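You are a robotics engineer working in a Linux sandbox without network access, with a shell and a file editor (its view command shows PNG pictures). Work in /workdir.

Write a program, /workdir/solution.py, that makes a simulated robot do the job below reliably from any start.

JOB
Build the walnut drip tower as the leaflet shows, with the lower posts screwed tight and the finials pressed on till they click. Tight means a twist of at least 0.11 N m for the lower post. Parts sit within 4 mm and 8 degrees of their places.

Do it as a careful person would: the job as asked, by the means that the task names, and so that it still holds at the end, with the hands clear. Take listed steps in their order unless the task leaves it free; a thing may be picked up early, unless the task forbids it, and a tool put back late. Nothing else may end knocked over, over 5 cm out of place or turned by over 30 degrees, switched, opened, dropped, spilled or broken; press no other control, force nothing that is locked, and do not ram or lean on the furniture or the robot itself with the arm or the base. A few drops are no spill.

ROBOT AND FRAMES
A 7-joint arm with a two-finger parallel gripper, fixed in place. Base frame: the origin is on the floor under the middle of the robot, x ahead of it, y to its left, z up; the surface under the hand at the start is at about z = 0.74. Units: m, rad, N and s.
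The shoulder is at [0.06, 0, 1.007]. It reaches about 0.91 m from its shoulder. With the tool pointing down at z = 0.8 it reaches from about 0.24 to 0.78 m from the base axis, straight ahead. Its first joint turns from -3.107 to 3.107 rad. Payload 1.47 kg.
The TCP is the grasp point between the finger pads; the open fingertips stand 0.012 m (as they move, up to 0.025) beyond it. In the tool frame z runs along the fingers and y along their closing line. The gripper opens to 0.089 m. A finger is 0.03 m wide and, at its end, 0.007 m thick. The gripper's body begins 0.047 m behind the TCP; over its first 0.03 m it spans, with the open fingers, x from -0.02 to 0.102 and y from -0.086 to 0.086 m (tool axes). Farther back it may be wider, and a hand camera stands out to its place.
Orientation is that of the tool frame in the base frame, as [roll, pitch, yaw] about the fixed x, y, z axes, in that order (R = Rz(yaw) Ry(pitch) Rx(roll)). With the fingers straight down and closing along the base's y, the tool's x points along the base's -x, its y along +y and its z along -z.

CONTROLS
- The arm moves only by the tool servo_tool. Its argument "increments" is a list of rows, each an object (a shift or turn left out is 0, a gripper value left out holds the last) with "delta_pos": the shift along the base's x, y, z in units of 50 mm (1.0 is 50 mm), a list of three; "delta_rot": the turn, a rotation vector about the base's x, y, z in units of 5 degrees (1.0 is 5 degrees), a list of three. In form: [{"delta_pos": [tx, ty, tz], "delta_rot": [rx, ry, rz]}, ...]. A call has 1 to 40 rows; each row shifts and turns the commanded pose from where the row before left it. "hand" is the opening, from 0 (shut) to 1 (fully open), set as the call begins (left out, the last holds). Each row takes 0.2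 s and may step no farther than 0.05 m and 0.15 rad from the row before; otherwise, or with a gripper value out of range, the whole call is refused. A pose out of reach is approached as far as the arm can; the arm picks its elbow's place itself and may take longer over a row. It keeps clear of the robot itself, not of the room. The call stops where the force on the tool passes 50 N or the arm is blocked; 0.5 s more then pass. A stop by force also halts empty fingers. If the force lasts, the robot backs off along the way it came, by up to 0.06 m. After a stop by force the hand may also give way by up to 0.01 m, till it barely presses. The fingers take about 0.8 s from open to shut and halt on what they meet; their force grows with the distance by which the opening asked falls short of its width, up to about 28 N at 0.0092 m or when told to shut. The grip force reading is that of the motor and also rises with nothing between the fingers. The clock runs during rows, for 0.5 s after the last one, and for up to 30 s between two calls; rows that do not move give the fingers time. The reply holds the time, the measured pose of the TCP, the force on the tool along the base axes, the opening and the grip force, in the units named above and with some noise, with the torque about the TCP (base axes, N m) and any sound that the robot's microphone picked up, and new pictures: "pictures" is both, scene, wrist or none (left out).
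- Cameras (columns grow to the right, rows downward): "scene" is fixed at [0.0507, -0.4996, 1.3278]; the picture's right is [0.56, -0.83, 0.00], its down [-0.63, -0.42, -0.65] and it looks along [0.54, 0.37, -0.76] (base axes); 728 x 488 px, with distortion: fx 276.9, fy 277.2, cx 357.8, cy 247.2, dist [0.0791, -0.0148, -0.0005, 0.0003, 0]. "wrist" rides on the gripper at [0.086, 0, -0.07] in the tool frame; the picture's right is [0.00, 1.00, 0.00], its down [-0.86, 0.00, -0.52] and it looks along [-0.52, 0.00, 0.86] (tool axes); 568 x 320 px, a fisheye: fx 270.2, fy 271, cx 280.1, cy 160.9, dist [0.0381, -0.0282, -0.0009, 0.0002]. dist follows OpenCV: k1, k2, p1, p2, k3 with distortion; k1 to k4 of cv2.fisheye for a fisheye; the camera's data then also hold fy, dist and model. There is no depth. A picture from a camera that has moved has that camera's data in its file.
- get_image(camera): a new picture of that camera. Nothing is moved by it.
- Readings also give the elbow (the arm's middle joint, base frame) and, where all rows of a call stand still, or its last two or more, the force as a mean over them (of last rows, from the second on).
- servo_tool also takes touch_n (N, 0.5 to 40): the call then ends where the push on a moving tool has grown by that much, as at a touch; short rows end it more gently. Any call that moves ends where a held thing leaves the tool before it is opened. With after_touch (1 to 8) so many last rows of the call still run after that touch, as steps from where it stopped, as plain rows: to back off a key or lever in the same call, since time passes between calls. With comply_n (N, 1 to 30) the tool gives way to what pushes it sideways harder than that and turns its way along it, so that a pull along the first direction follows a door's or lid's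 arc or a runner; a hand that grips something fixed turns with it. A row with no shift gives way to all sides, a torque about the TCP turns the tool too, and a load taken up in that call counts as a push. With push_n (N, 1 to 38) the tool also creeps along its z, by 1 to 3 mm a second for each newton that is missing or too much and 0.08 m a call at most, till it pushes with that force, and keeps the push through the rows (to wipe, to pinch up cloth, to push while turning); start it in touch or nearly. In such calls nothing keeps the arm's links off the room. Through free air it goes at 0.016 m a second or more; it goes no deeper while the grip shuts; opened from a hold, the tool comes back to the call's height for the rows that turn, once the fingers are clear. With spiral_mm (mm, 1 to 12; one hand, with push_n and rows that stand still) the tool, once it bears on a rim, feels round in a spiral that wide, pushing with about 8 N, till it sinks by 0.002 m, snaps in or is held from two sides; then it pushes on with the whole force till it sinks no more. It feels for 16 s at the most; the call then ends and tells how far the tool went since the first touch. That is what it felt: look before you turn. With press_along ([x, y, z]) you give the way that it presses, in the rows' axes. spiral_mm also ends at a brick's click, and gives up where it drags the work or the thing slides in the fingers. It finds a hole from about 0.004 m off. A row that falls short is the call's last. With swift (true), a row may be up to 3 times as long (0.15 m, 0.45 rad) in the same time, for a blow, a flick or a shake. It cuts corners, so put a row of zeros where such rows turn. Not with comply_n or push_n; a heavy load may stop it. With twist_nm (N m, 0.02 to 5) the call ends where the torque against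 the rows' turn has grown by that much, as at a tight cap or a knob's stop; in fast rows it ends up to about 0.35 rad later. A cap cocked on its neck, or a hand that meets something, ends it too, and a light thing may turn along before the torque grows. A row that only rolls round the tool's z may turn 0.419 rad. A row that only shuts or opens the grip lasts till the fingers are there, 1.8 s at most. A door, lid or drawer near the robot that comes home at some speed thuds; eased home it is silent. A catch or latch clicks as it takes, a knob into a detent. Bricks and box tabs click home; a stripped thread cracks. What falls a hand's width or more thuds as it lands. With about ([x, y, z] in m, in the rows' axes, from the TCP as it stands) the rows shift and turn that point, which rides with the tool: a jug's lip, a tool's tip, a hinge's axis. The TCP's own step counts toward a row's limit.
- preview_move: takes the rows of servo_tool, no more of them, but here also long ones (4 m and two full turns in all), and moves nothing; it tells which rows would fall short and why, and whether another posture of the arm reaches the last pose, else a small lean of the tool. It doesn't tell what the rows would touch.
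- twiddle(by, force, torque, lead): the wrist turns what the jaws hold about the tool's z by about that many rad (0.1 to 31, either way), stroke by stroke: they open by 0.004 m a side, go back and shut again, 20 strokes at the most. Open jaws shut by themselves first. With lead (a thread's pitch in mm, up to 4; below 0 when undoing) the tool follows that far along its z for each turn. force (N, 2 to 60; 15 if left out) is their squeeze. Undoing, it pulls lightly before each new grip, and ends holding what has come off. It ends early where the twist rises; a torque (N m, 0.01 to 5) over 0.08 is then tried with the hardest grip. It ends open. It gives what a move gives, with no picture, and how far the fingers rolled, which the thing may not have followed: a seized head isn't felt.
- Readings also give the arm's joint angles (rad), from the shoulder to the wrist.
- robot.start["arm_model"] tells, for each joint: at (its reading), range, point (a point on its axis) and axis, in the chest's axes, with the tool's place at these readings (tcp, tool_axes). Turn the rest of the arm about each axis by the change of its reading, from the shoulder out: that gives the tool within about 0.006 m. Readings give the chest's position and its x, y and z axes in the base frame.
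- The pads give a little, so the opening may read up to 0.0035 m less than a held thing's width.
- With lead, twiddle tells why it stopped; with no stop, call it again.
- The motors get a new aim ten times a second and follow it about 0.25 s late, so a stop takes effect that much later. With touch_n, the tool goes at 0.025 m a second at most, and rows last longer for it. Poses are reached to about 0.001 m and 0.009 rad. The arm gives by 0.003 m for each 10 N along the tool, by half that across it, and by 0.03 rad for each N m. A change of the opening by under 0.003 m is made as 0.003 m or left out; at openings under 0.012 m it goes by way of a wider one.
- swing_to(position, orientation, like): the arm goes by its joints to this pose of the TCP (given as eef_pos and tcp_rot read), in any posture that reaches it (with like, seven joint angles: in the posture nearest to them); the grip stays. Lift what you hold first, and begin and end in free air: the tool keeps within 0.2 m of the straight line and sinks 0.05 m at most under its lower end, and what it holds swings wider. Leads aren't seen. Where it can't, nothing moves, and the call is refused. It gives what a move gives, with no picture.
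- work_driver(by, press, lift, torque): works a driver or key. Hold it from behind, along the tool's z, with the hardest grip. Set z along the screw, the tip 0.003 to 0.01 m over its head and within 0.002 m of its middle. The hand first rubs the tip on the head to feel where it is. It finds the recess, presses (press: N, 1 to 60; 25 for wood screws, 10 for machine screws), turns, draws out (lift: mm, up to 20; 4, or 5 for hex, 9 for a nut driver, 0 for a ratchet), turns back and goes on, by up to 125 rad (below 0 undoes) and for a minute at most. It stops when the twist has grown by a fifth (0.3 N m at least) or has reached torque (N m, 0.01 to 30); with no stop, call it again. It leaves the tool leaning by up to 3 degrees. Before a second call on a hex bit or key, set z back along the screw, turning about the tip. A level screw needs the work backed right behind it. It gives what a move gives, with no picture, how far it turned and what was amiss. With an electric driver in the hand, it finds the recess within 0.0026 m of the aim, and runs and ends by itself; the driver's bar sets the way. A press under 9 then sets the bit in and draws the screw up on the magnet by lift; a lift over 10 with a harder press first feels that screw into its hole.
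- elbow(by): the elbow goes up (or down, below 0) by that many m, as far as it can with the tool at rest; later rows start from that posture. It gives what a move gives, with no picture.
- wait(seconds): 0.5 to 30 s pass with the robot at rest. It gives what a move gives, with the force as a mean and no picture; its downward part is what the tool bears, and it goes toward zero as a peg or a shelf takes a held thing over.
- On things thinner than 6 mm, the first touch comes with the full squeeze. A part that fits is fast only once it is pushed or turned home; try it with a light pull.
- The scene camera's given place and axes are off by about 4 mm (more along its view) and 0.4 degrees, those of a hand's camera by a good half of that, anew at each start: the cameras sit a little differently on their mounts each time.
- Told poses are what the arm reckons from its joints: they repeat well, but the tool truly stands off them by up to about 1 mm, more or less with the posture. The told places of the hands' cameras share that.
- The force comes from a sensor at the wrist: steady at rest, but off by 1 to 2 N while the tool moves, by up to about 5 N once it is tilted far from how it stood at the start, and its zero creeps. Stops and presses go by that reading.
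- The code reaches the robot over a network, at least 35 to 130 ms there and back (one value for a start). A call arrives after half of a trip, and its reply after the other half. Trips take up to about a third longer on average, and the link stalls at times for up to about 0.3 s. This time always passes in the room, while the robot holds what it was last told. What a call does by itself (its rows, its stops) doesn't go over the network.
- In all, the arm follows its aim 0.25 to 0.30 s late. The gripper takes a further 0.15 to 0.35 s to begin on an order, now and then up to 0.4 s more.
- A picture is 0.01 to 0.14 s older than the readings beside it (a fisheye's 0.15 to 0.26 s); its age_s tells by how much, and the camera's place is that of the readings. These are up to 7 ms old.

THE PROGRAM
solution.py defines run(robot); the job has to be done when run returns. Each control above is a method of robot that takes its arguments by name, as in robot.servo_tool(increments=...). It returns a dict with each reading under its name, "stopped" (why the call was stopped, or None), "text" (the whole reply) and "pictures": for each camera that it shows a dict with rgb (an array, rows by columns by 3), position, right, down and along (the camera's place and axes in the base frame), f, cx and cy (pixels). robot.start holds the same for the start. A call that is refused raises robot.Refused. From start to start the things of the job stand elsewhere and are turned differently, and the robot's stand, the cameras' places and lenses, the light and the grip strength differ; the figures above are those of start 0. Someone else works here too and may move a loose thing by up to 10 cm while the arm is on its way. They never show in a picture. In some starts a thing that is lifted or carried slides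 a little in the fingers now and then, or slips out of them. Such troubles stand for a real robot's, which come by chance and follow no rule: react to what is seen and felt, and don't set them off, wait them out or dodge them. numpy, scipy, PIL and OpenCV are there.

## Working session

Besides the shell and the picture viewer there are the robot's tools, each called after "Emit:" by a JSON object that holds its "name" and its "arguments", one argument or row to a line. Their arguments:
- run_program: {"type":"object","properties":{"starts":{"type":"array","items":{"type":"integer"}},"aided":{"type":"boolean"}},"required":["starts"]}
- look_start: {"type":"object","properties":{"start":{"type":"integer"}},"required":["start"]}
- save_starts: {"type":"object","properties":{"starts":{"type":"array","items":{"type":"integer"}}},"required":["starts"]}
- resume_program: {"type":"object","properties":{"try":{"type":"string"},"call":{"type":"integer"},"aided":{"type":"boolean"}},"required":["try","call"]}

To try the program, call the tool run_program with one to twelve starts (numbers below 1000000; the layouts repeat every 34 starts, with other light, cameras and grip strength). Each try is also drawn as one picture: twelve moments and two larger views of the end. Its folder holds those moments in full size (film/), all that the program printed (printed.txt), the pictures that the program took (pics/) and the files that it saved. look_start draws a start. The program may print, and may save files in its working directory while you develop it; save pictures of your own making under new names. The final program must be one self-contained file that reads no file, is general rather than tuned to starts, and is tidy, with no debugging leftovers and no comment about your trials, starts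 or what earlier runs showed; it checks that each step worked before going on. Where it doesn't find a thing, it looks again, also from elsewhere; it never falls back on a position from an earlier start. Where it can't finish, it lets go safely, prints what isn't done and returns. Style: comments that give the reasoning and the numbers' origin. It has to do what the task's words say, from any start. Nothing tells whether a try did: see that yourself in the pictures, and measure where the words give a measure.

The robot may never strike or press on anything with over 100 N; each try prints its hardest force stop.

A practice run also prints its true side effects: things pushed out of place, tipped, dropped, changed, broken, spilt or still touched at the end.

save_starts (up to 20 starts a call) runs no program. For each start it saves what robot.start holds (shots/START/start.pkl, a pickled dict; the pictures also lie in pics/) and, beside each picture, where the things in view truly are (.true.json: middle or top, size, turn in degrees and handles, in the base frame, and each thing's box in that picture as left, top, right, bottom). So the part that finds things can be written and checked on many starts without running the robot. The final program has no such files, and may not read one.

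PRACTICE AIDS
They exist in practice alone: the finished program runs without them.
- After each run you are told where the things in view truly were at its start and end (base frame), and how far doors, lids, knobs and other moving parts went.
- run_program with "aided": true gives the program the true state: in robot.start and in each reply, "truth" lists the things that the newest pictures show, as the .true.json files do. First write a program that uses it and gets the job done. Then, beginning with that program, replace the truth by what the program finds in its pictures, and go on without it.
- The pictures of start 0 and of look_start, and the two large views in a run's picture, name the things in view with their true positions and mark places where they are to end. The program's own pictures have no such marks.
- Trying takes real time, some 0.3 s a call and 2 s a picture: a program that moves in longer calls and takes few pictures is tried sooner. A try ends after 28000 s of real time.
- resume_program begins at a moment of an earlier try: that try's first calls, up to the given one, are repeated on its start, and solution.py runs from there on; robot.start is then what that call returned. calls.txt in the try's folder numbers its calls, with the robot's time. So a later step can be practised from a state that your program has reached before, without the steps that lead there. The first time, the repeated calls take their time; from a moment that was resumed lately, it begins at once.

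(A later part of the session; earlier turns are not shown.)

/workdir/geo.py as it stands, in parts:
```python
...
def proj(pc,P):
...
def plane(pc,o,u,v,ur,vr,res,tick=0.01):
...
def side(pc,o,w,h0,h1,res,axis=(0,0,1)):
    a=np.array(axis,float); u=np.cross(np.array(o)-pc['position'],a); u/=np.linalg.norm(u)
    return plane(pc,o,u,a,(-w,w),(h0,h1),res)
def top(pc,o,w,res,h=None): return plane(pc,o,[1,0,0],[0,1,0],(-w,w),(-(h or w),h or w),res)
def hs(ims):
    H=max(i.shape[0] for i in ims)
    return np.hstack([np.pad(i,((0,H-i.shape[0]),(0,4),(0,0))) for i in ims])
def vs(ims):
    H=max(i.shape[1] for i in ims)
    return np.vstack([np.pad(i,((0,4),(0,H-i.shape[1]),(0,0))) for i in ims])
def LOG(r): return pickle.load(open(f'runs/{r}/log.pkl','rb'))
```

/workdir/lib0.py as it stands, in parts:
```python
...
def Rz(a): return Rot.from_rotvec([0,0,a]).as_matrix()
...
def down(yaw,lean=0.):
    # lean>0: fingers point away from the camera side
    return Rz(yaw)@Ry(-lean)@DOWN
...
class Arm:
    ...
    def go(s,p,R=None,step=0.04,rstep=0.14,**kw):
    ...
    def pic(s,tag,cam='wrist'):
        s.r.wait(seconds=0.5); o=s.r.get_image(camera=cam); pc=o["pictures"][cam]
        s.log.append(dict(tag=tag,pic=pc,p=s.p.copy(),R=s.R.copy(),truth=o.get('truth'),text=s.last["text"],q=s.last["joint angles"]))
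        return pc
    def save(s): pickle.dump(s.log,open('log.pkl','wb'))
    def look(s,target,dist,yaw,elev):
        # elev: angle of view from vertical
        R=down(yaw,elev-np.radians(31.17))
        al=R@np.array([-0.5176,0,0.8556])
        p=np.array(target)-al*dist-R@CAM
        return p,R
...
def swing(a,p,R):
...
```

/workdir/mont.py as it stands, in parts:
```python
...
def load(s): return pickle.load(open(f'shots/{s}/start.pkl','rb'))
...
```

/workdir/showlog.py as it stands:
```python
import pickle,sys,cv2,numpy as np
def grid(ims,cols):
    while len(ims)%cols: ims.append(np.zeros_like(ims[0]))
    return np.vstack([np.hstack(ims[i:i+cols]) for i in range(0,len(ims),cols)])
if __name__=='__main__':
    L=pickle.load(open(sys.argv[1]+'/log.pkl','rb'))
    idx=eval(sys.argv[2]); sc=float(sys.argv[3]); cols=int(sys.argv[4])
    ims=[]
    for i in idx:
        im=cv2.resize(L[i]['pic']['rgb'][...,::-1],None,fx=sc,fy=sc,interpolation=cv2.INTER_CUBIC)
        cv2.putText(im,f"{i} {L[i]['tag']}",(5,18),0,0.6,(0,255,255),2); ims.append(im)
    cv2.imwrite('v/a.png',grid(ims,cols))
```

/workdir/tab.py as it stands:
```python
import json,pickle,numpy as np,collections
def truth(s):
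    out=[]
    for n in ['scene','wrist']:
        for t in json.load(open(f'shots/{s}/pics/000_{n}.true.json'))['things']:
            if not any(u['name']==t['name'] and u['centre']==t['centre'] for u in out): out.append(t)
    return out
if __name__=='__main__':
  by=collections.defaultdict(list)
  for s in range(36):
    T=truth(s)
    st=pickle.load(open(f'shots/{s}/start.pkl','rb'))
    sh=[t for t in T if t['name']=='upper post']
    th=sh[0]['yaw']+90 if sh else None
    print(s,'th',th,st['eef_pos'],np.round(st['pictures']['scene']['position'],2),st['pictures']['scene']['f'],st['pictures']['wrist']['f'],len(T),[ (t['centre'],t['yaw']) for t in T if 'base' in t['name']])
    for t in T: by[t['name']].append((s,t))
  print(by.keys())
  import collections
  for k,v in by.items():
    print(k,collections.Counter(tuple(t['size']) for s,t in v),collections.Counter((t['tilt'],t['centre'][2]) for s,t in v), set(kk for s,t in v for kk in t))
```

View /workdir/v/a.png

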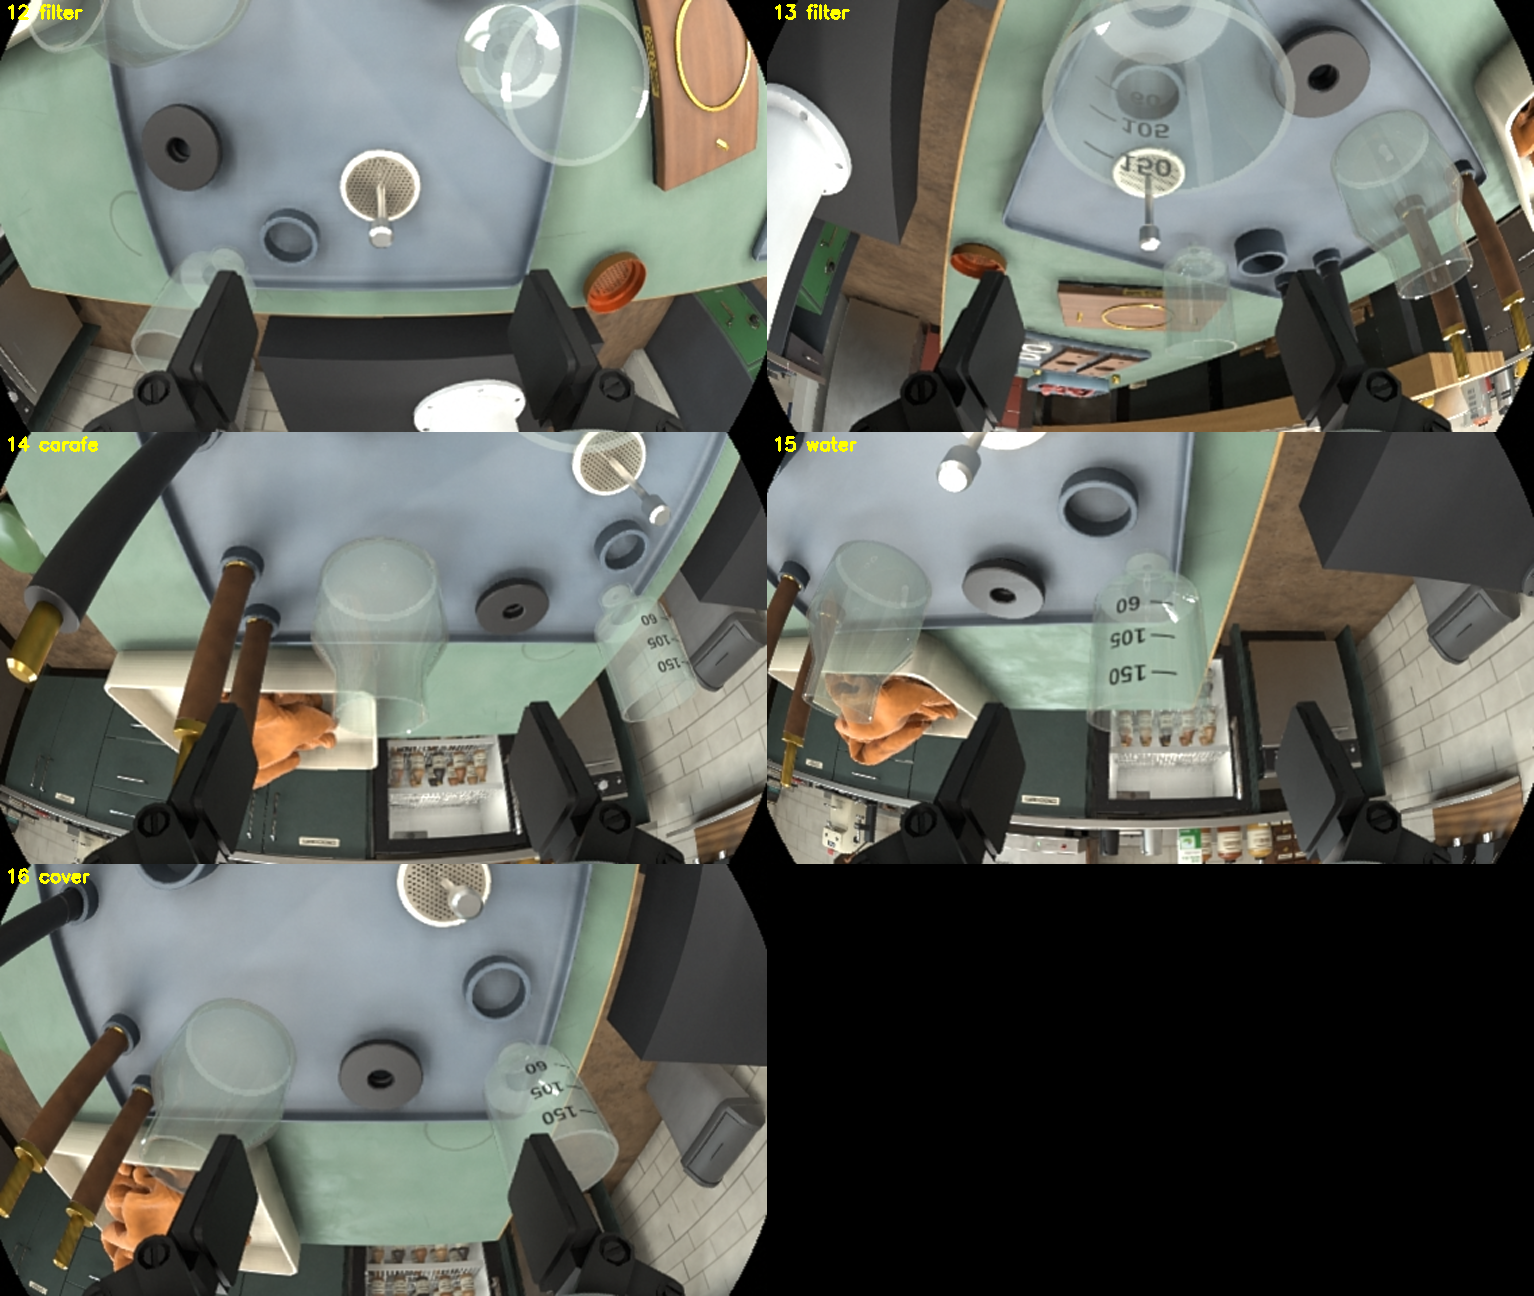

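View /workdir/v/b.png

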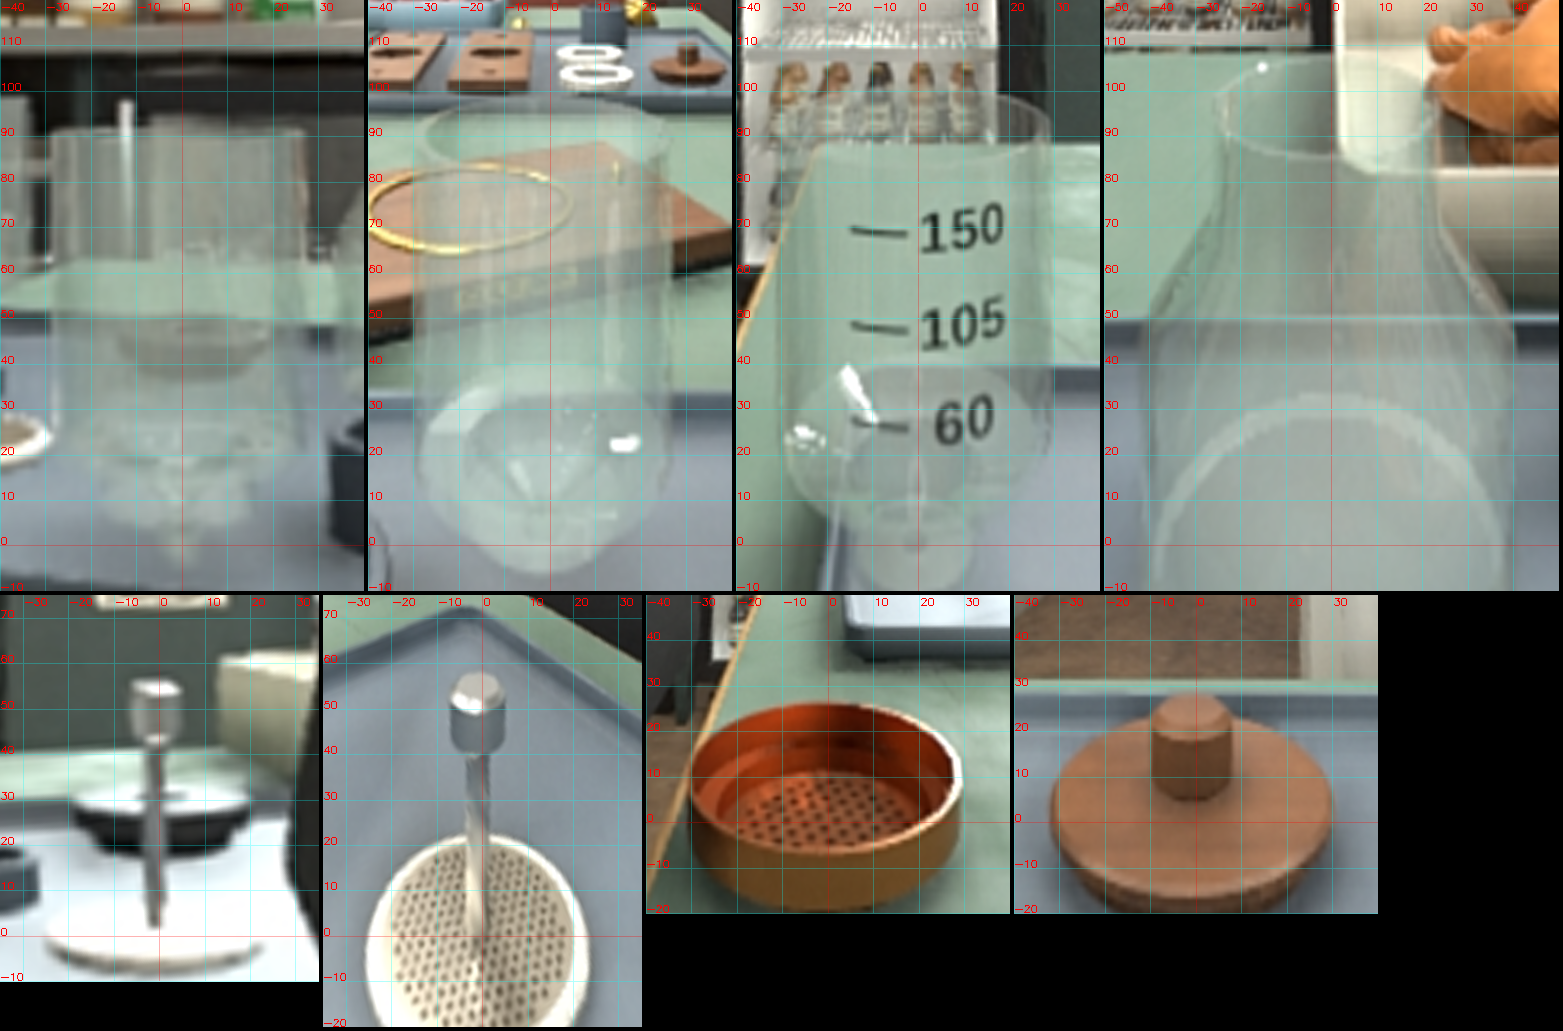

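```bash
cd /workdir; python3 -c "
import pickle
L=pickle.load(open('runs/004_start0/log.pkl','rb'))
for l in L: print([t['name'] for t in l['truth']])
" | cut -c1-400; cat > m1.py <<'E'
from geo import *
L=[l['pic'] for l in LOG('005_start0')]
r=0.00022
a=np.radians(-158);u=Rz(a)[:,0];v=Rz(a)[:,1]
cv2.imwrite('v/b.png',vs([hs([plane(L[0],[.454,-.121,.758],u,v,(-.1,.1),(-.065,.065),r),side(L[2],np.array([.454,-.121,.758])+u*.07,.02,-.02,.03,r/2)]),
hs([plane(L[8],[.462,-.425,.763],[0,1,0],[-1,0,0],(-.1,.1),(-.04,.04),r),top(L[5],[.384,-.355,.762],.035,r),top(L[5],[.308,-.4,.757],.035,r)])]))
E
python3 m1.py
```

```text
['walnut tower base', 'upper post', 'tower shelf', 'white seat ring', 'upper post', 'tower shelf', 'white seat ring', 'drip carafe', 'carafe cover', 'brew glass', 'stone filter', 'shower dish', 'drip valve', 'water glass', 'tower lid', 'lower post']
['walnut tower base', 'upper post', 'tower shelf', 'white seat ring', 'upper post', 'tower shelf', 'white seat ring', 'drip carafe', 'carafe cover', 'brew glass', 'stone filter', 'shower dish', 'drip valve', 'water glass', 'tower lid', 'lower post']
['walnut tower base', 'upper post', 'tower shelf', 'white seat ring', 'upper post', 'tower shelf', 'white seat ring', 'drip carafe', 'carafe cover', 'brew glass', 'stone filter', 'shower dish', 'drip valve', 'water glass', 'tower lid', 'lower post']
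['walnut tower base', 'upper post', 'tower shelf', 'white seat ring', 'upper post', 'tower shelf', 'white seat ring', 'drip carafe', 'carafe cover', 'brew glass', 'stone filter', 'shower dish', 'drip valve', 'water glass', 'tower lid', 'lower post']
['walnut tower base', 'upper post', 'tower shelf', 'white seat ring', 'upper post', 'tower shelf', 'white seat ring', 'drip carafe', 'carafe cover', 'brew glass', 'stone filter', 'shower dish', 'drip valve', 'water glass', 'tower lid', 'lower post']
['walnut tower base', 'upper post', 'tower shelf', 'white seat ring', 'upper post', 'tower shelf', 'white seat ring', 'drip carafe', 'carafe cover', 'brew glass', 'stone filter', 'shower dish', 'drip valve', 'water glass', 'tower lid', 'lower post']
['walnut tower base', 'upper post', 'tower shelf', 'white seat ring', 'upper post', 'tower shelf', 'white seat ring', 'drip carafe', 'carafe cover', 'brew glass', 'stone filter', 'shower dish', 'drip valve', 'water glass', 'tower lid', 'lower post']
['walnut tower base', 'upper post', 'tower shelf', 'white seat ring', 'upper post', 'tower shelf', 'white seat ring', 'drip carafe', 'carafe cover', 'brew glass', 'stone filter', 'shower dish', 'drip valve', 'water glass', 'tower lid', 'lower post']
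['walnut tower base', 'upper post', 'tower shelf', 'white seat ring', 'upper post', 'tower shelf', 'white seat ring', 'drip carafe', 'carafe cover', 'brew glass', 'stone filter', 'shower dish', 'drip valve', 'water glass', 'tower lid', 'lower post']
['walnut tower base', 'upper post', 'tower shelf', 'white seat ring', 'upper post', 'tower shelf', 'white seat ring', 'drip carafe', 'carafe cover', 'brew glass', 'stone filter', 'shower dish', 'drip valve', 'water glass', 'tower lid', 'lower post']
['walnut tower base', 'upper post', 'tower shelf', 'white seat ring', 'upper post', 'tower shelf', 'white seat ring', 'drip carafe', 'carafe cover', 'brew glass', 'stone filter', 'shower dish', 'drip valve', 'water glass', 'tower lid', 'lower post']
```

View /workdir/v/b.png

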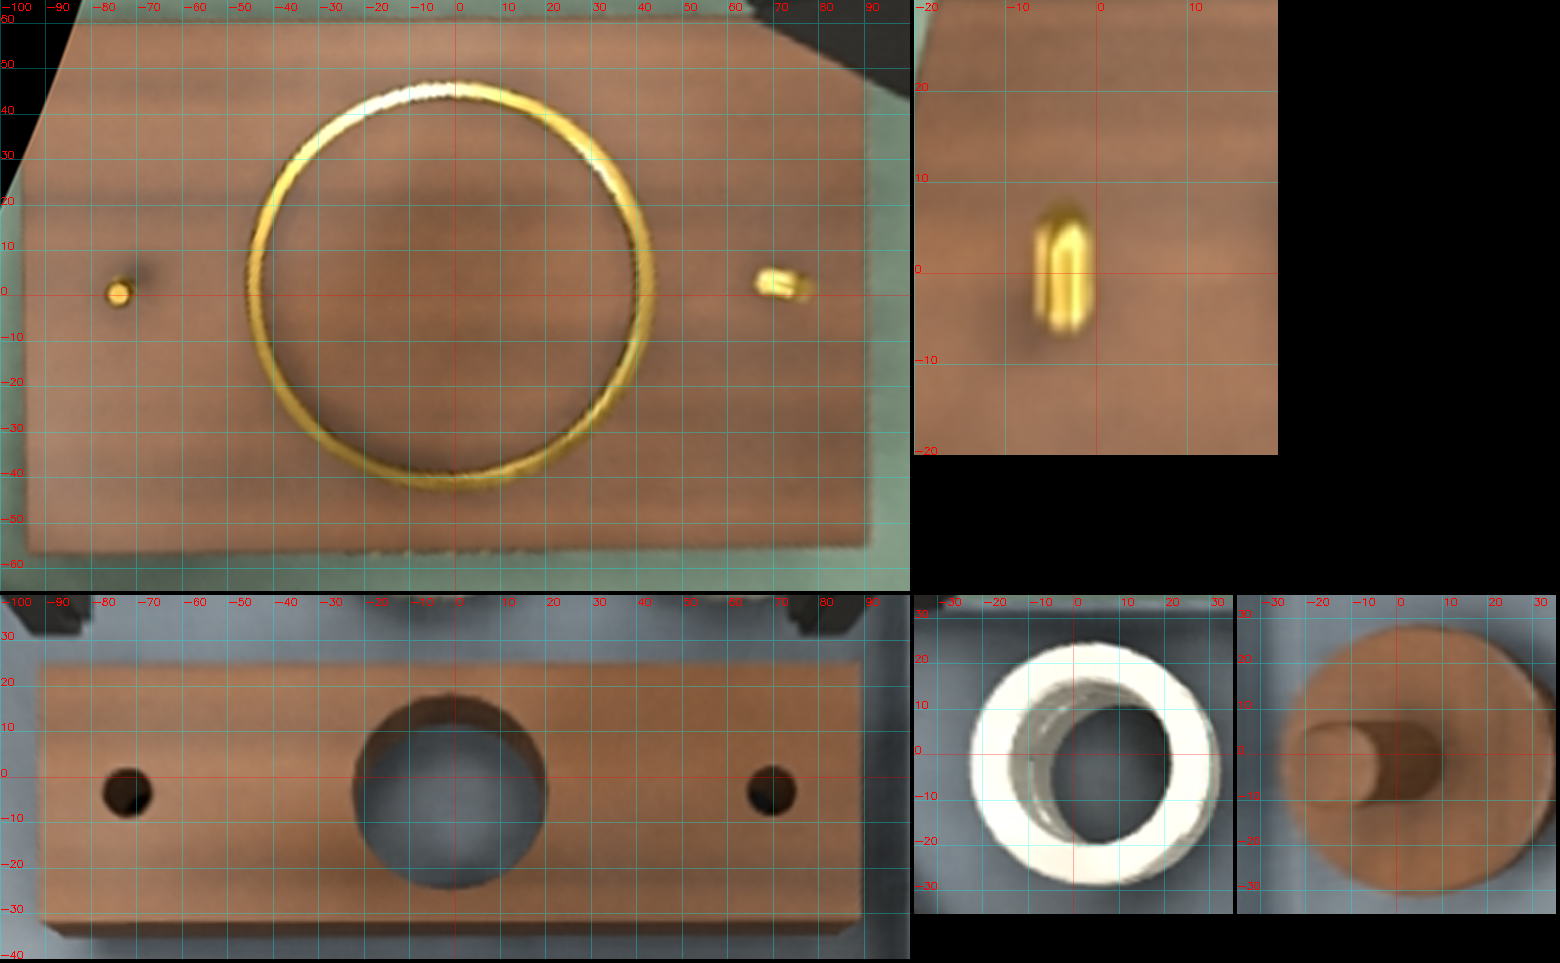

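```bash
cd /workdir; cat lib0.py > solution.py; cat >> solution.py <<'E'
def run(robot):
    a=Arm(robot); d=np.radians
    T={}
    for t in robot.start['truth']: T.setdefault(t['name'],[]).append(np.array(t['centre']))
    swing(a,[0.45,0,1.1],down(np.pi))
    def at(tag,p,R,top=1.0,cam='wrist'):
        a.go([*a.p[:2],max(top,a.p[2])]); 
        if not swing(a,[p[0],p[1],max(top,p[2])],R): return
        a.go(p,R); a.pic(tag,cam)
    def view(tag,tgt,dist,yaw,el,top=1.0):
        p,R=a.look(tgt,dist,d(yaw),d(el)); at(tag,p,R,top)
    B=T['walnut tower base'][0]
    for yaw,z in ((60,.92),(120,.87),(180,.92),(240,.87),(300,.92),(180,.83)):
        a.go([B[0],B[1],max(z,a.p[2])],down(d(yaw)),rstep=.14); a.go([B[0],B[1],z]); a.pic('cal')
    view('cal',B,.2,180,5)
    view('cal',B,.2,90,55)
    V=T['drip valve'][0]
    at('valve',[V[0]-.0,V[1]+.06,.80],down(d(270),d(45)),.95)
    at('valve',[V[0]-.06,V[1]+.06,.82],down(d(315),d(35)),.95)
    at('valve',[V[0]-.03,V[1]+.03,.85],down(d(135),d(20)),.95)
    at('posts',[.5,.02,.93],down(d(50),d(50)),1.05)
    at('posts',[.5,.2,.96],down(d(0),d(30)),1.05)
    at('posts',[.6,.2,.95],down(d(180),d(0)),1.05)
    at('low',[.33,-.05,.80],down(d(90),d(35)),1.05)
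    at('low',[.33,-.27,.80],down(d(270),d(35)),1.0)
    sc=robot.start['pictures']['scene']
    p=sc['position']+sc['along']*.25; p[2]-=.06
    az=np.arctan2(sc['along'][1],sc['along'][0])
    for k in (0,1,2):
        at('grip',p,down(az+k*np.pi/2),1.1,'scene')
    for h in (.6,.25,0):
        a.last=robot.servo_tool(increments=[{}]*6,hand=h); print(a.last['text']); a.pic('grip','scene'); a.pic('grip')
    a.save()
E
```

```text
(no output)
```

Emit:
{"name": "run_program", "arguments": {
  "starts": [2],
  "aided": true
}}

```text
start 2: the program ran to its end; ended at 127 s after 93 calls; force stops 0; side effects: none; picture: runs/006_start2/film.png
truly, at the start (base frame, m): walnut tower base middle [0.538, 0.004, 0.754], turned -75.0 degrees; upper post middle [0.621, 0.24, 0.82], turned -90.0 degrees; tower shelf middle [0.594, -0.275, 0.758], turned -90.0 degrees; white seat ring middle [0.434, -0.205, 0.754], turned -90.0 degrees; upper post middle [0.621, 0.185, 0.82], turned -90.0 degrees; tower shelf middle [0.512, -0.275, 0.758], turned -90.0 degrees; white seat ring middle [0.434, -0.28, 0.754], turned -90.0 degrees; drip carafe middle [0.53, 0.359, 0.796], turned -90.0 degrees; carafe cover middle [0.435, 0.374, 0.753], turned -90.0 degrees; brew glass middle [0.408, 0.009, 0.787], turned -8.0 degrees; stone filter middle [0.448, 0.255, 0.775], turned -177.0 degrees; shower dish middle [0.356, 0.102, 0.748], turned -71.0 degrees; drip valve middle [0.45, -0.497, 0.764], turned -160.0 degrees; water glass middle [0.345, 0.28, 0.794], turned -114.0 degrees; tower lid middle [0.351, -0.271, 0.76], turned 90.0 degrees; lower post middle [0.619, 0.395, 0.824], turned -90.0 degrees
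truly, at the end (base frame, m): 
69  0.8436 -0.      0.8205 -0.0393  1.8244 -0.1147] [-0.904, 0.838, 0.016, 0.831, -0.049, 1.817, -0.108] None
short 0.058104991179760146 [np.float64(0.4194), np.float64(-0.4674), 1.05] [ 0.4191 -0.4667  0.9919]
swing [-0.2658 -0.4067 -0.0001  2.4339  1.0113  0.9627  1.4537] [-0.26, -0.407, -0.003, 2.435, 1.012, 0.96, 1.459] None
swing [ 0.5078 -0.3066  0.      2.2906 -0.375   0.726  -2.4062] [0.492, -0.305, 0.014, 2.29, -0.37, 0.726, -2.409] None
swing [ 0.3547  0.3517  0.      1.3477 -0.      1.4422  0.3547] [0.374, 0.349, -0.023, 1.353, 0.007, 1.436, 0.351] None
swing [-0.6298 -0.4876 -0.0002  2.3132  0.4856  1.6916  0.907 ] [-0.618, -0.494, -0.012, 2.32, 0.483, 1.686, 0.915] None
swing [-0.5479 -0.5626  0.0003  2.6071 -0.6903  0.877  -1.7248] [-0.527, -0.56, -0.017, 2.606, -0.702, 0.885, -1.716] None
noik [np.float64(0.492725), np.float64(-0.379775), np.float64(1.22855)] 0.033229034760258194
noik [np.float64(0.492725), np.float64(-0.379775), np.float64(1.22855)] 0.03322903476025731
noik [np.float64(0.492725), np.float64(-0.379775), np.float64(1.22855)] 0.03322903476025791
time: 114.7
eef_pos: [0.3299, -0.2694, 1.1005]
tcp_rot: [-3.139, 0.611, 1.569]
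wrist_force: [0.0, -0.2, -0.1]
mean force: [-0.03, -0.19, -0.24]
ft_torque: [0.01, -0.01, 0.01]
gripper_width: 0.0529
grip_force: 0.1
joint angles: [-0.492, -0.611, -0.007, 2.368, -0.593, 1.138, -1.88]
elbow: [-0.05, 0.0591, 1.2771]
joints allow a turn about the tool's z of: [6.283, -1.396]
chest position: [0.0, 0.0001, 1.007]
chest axes: [[1.0, 0.0, 0.0], [0.0, 1.0, 0.0], [0.0, 0.0, 1.0]]
time: 119.6
eef_pos: [0.3299, -0.2694, 1.1005]
tcp_rot: [-3.139, 0.611, 1.569]
wrist_force: [0.0, -0.3, -0.2]
mean force: [0.0, -0.19, -0.23]
ft_torque: [0.02, 0.0, 0.01]
gripper_width: 0.0218
grip_force: 0.1
joint angles: [-0.492, -0.611, -0.007, 2.368, -0.593, 1.138, -1.88]
elbow: [-0.05, 0.0591, 1.2771]
joints allow a turn about the tool's z of: [6.283, -1.396]
chest position: [0.0, 0.0001, 1.007]
chest axes: [[1.0, 0.0, 0.0], [0.0, 1.0, 0.0], [0.0, 0.0, 1.0]]
time: 124.2
eef_pos: [0.3299, -0.2694, 1.1005]
tcp_rot: [-3.139, 0.611, 1.569]
wrist_force: [0.0, -0.3, -0.1]
mean force: [0.09, -0.2, -0.19]
ft_torque: [0.02, -0.01, 0.01]
gripper_width: 0.0
grip_force: 22.4
joint angles: [-0.492, -0.611, -0.007, 2.368, -0.593, 1.138, -1.88]
elbow: [-0.05, 0.0591, 1.2771]
joints allow a turn about the tool's z of: [6.283, -1.396]
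chest position: [0.0, 0.0001, 1.007]
chest axes: [[1.0, 0.0, 0.0], [0.0, 1.0, 0.0], [0.0, 0.0, 1.0]]
```

```bash
cd /workdir; python3 -c "
from geo import *
L=LOG('006_start2')
print([(i,l['tag']) for i,l in enumerate(L)])
ims=[cv2.resize(L[i]['pic']['rgb'][::-1,::-1,::-1],None,fx=1.35,fy=1.35,interpolation=cv2.INTER_CUBIC) for i in range(8,16)]
cv2.imwrite('v/a.png',grid(ims,2))
"
```

```text
[(0, 'cal'), (1, 'cal'), (2, 'cal'), (3, 'cal'), (4, 'cal'), (5, 'cal'), (6, 'cal'), (7, 'cal'), (8, 'valve'), (9, 'valve'), (10, 'valve'), (11, 'posts'), (12, 'posts'), (13, 'posts'), (14, 'low'), (15, 'low'), (16, 'grip'), (17, 'grip'), (18, 'grip'), (19, 'grip'), (20, 'grip'), (21, 'grip')]
```

View /workdir/v/a.png

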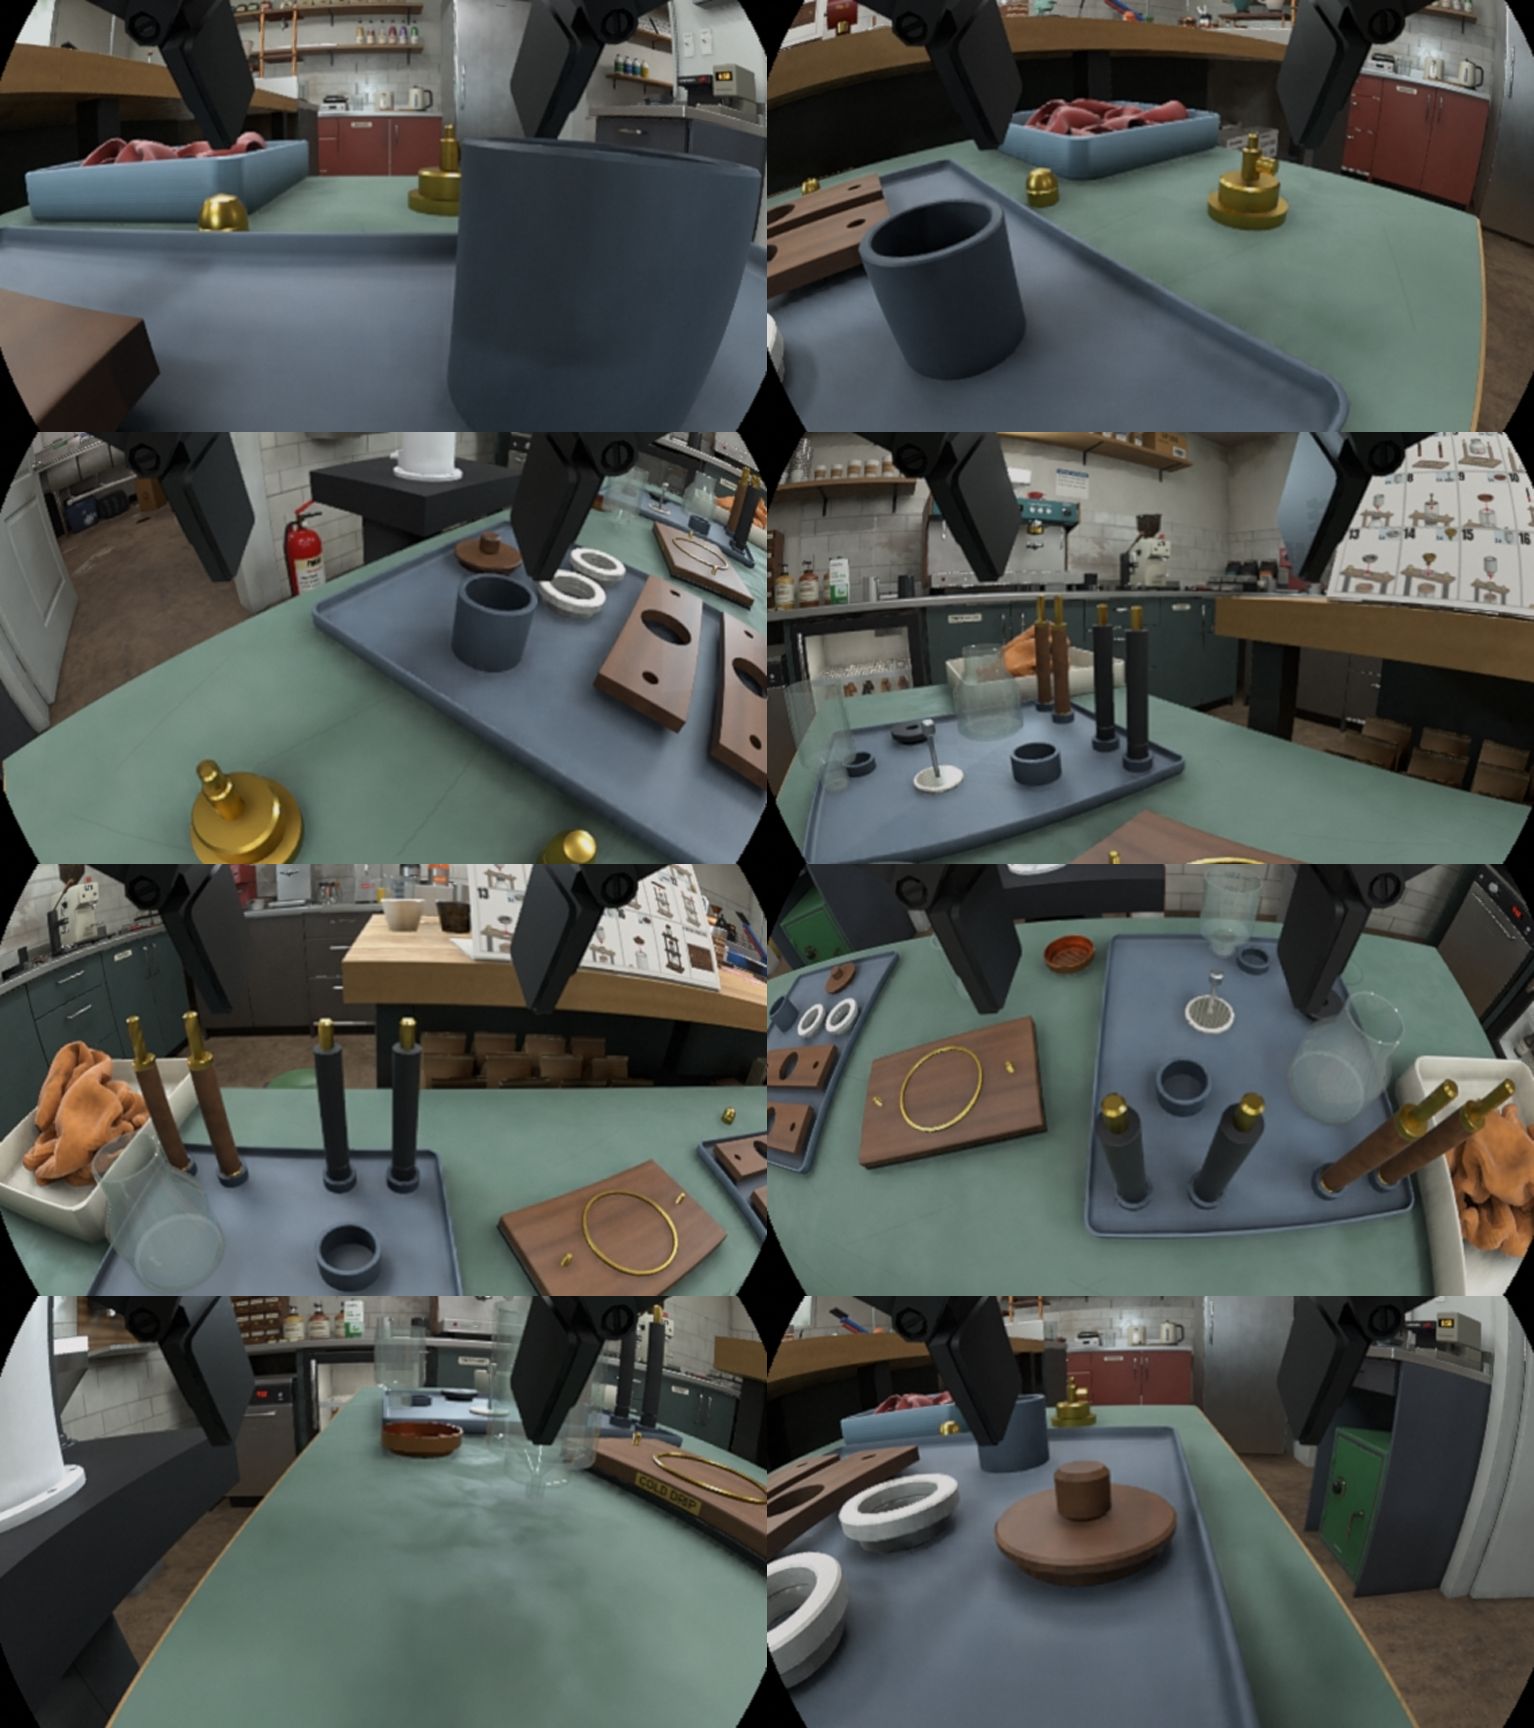

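```bash
cd /workdir; cat > m2.py <<'E'
from geo import *
from tab import truth
import sys
name=sys.argv[1]; w=float(sys.argv[2])
ims=[]
for s in range(34):
    t=[t for t in truth(s) if t['name']==name][0]
    st=pickle.load(open(f'shots/{s}/start.pkl','rb'))
    best=None
    for cam in ('scene','wrist'):
        pc=st['pictures'][cam]; c=np.array(t['centre']); uv=proj(pc,c)
        d=np.linalg.norm(c-pc['position'])/pc['f']
        H,W=pc['rgb'].shape[:2]
        if (c-pc['position'])@pc['along']>0 and 25<uv[0]<W-25 and 10<uv[1]<H-(10 if cam=='scene' else 110) and (best is None or d<best[0]): best=(d,pc)
    pc=best[1]
    v=c-pc['position']; v/=np.linalg.norm(v); u=np.cross(v,[0,0,1]); u/=np.linalg.norm(u)
    im=plane(pc,c,u,np.cross(u,v),(-w,w),(-w,w),w/105,tick=1)[:210,:210]
    cv2.putText(im,f"{s} t{t['tilt']} z{t['centre'][2]} y{t['yaw']:.0f}",(3,200),0,.5,(255,255,255)); ims.append(im)
cv2.imwrite('v/a.png',grid(ims,7))
E
python3 m2.py "drip valve" 0.06
```

```text
(no output)
```

View /workdir/v/a.png

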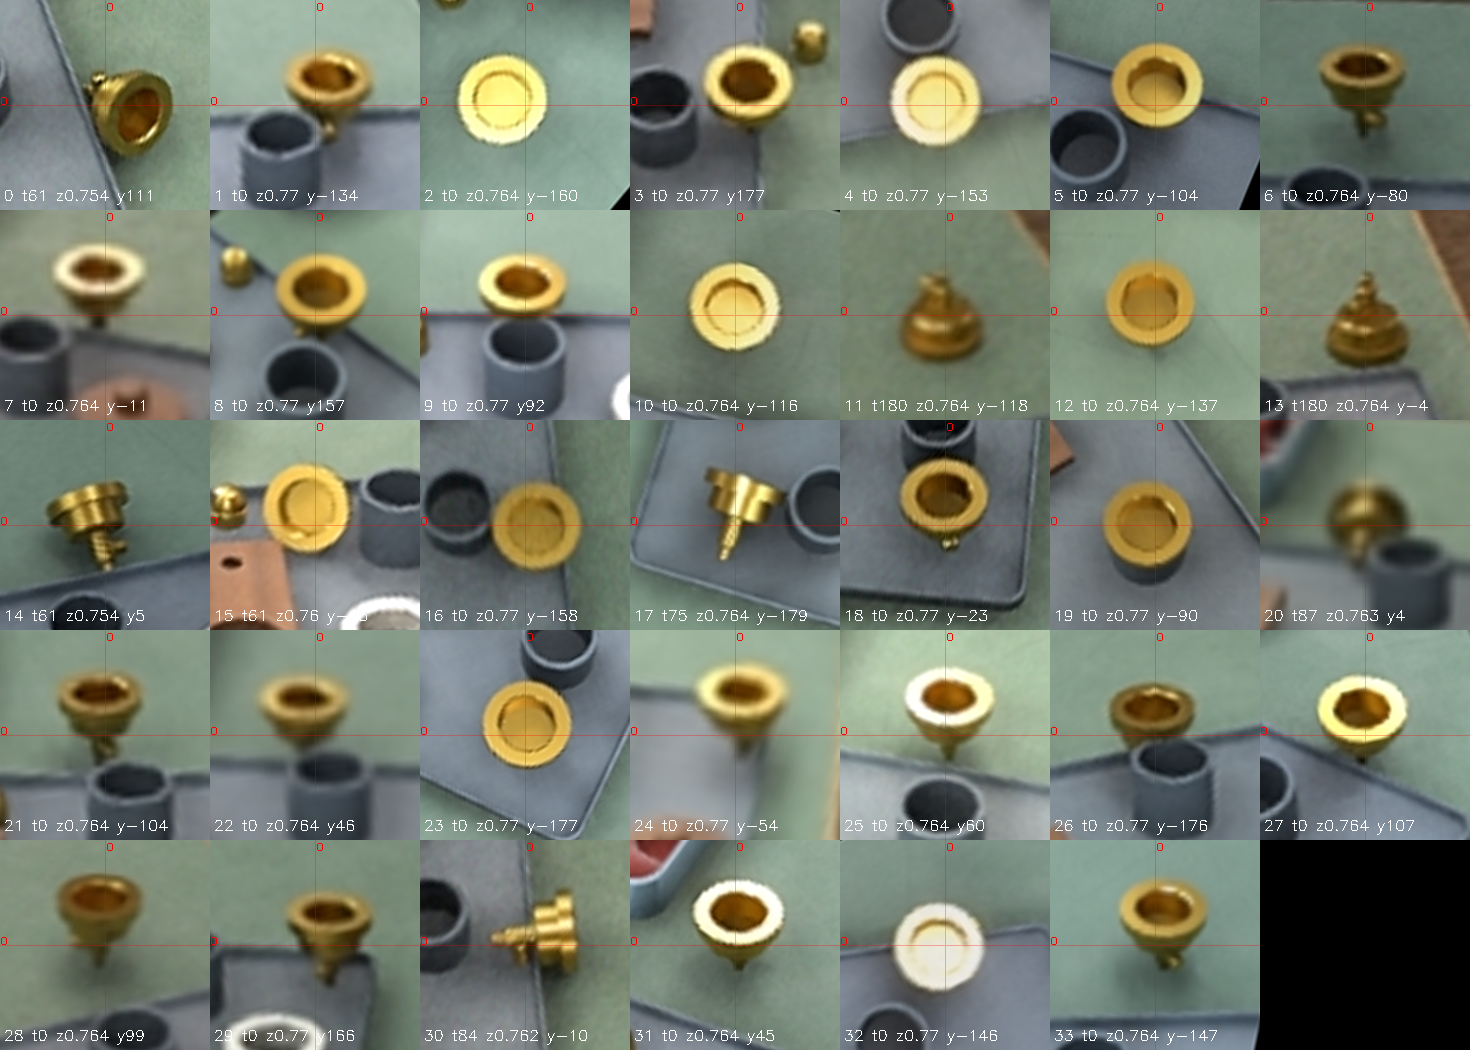

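```bash
cd /workdir; python3 -c "
from geo import *
L=LOG('006_start2')
for i,l in enumerate(L): print(i,l['tag'],l['p'],[(t['centre'],t['tilt']) for t in l['truth'] if 'valve' in t['name']],len(l['truth']), sorted(set(t['name'] for t in l['truth']))[:0])
print([t['name'] for t in L[9]['truth']])
"; grep -v "^swing" runs/006_start2/printed.txt | head -40 | cut -c1-250; cat runs/006_start2/calls.txt | sed -n 28,50p | tr '\n' ';'
```

```text
0 cal [0.5388 0.0036 0.9193] [([0.45, -0.497, 0.764], 0)] 16 []
1 cal [0.5373 0.0041 0.8693] [([0.45, -0.497, 0.764], 0)] 16 []
2 cal [0.5375 0.0035 0.9198] [([0.45, -0.497, 0.764], 0)] 16 []
3 cal [0.5376 0.004  0.8701] [([0.45, -0.497, 0.764], 0)] 16 []
4 cal [0.5378 0.0039 0.9197] [([0.45, -0.497, 0.764], 0)] 16 []
5 cal [0.5376 0.0037 0.8301] [([0.45, -0.497, 0.764], 0)] 16 []
6 cal [0.5091 0.0038 0.8522] [([0.45, -0.497, 0.764], 0)] 16 []
7 cal [ 0.5384 -0.0533  0.8392] [([0.45, -0.497, 0.764], 0)] 16 []
8 valve [ 0.4506 -0.4366  0.7996] [] 0 []
9 valve [ 0.391  -0.437   0.8205] [] 0 []
10 valve [ 0.4194 -0.4674  0.8509] [] 0 []
11 posts [0.4998 0.0188 0.9301] [] 0 []
12 posts [0.5    0.2    0.9597] [] 0 []
13 posts [0.5997 0.1992 0.9506] [] 0 []
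14 low [ 0.3298 -0.0498  0.7998] [] 0 []
15 low [ 0.3301 -0.27    0.8001] [] 0 []
16 grip [ 0.3299 -0.2694  1.1005] [] 0 []
17 grip [ 0.3299 -0.2694  1.1005] [] 0 []
18 grip [ 0.3299 -0.2694  1.1005] [] 0 []
19 grip [ 0.3299 -0.2694  1.1005] [] 0 []
20 grip [ 0.3299 -0.2694  1.1005] [] 0 []
21 grip [ 0.3299 -0.2694  1.1005] [] 0 []
[]
short 0.058104991179760146 [np.float64(0.4194), np.float64(-0.4674), 1.05] [ 0.4191 -0.4667  0.9919]
noik [np.float64(0.492725), np.float64(-0.379775), np.float64(1.22855)] 0.033229034760258194
noik [np.float64(0.492725), np.float64(-0.379775), np.float64(1.22855)] 0.03322903476025731
noik [np.float64(0.492725), np.float64(-0.379775), np.float64(1.22855)] 0.03322903476025791
time: 114.7
eef_pos: [0.3299, -0.2694, 1.1005]
tcp_rot: [-3.139, 0.611, 1.569]
wrist_force: [0.0, -0.2, -0.1]
mean force: [-0.03, -0.19, -0.24]
ft_torque: [0.01, -0.01, 0.01]
gripper_width: 0.0529
grip_force: 0.1
joint angles: [-0.492, -0.611, -0.007, 2.368, -0.593, 1.138, -1.88]
elbow: [-0.05, 0.0591, 1.2771]
joints allow a turn about the tool's z of: [6.283, -1.396]
chest position: [0.0, 0.0001, 1.007]
chest axes: [[1.0, 0.0, 0.0], [0.0, 1.0, 0.0], [0.0, 0.0, 1.0]]
time: 119.6
eef_pos: [0.3299, -0.2694, 1.1005]
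tcp_rot: [-3.139, 0.611, 1.569]
wrist_force: [0.0, -0.3, -0.2]
mean force: [0.0, -0.19, -0.23]
ft_torque: [0.02, 0.0, 0.01]
gripper_width: 0.0218
grip_force: 0.1
joint angles: [-0.492, -0.611, -0.007, 2.368, -0.593, 1.138, -1.88]
elbow: [-0.05, 0.0591, 1.2771]
joints allow a turn about the tool's z of: [6.283, -1.396]
chest position: [0.0, 0.0001, 1.007]
chest axes: [[1.0, 0.0, 0.0], [0.0, 1.0, 0.0], [0.0, 0.0, 1.0]]
time: 124.2
eef_pos: [0.3299, -0.2694, 1.1005]
tcp_rot: [-3.139, 0.611, 1.569]
wrist_force: [0.0, -0.3, -0.1]
mean force: [0.09, -0.2, -0.19]
ft_torque: [0.02, -0.01, 0.01]
gripper_width: 0.0
grip_force: 22.4
joint angles: [-0.492, -0.611, -0.007, 2.368, -0.593, 1.138, -1.88]
elbow: [-0.05, 0.0591, 1.2771]
28 37.8 s servo_tool;29 38.9 s wait;30 38.9 s get_image;31 40.4 s servo_tool;32 42.5 s swing_to;33 44.1 s servo_tool;34 45.1 s wait;35 45.2 s get_image;36 46.5 s servo_tool;37 50.1 s swing_to;38 51.7 s servo_tool;39 52.8 s wait;40 52.8 s get_image;41 54.3 s servo_tool;42 59.7 s swing_to;43 61.1 s servo_tool;44 62.2 s wait;45 62.3 s get_image;46 63.7 s servo_tool;47 67.7 s swing_to;48 68.9 s servo_tool;49 69.9 s wait;50 70.0 s get_image;
```

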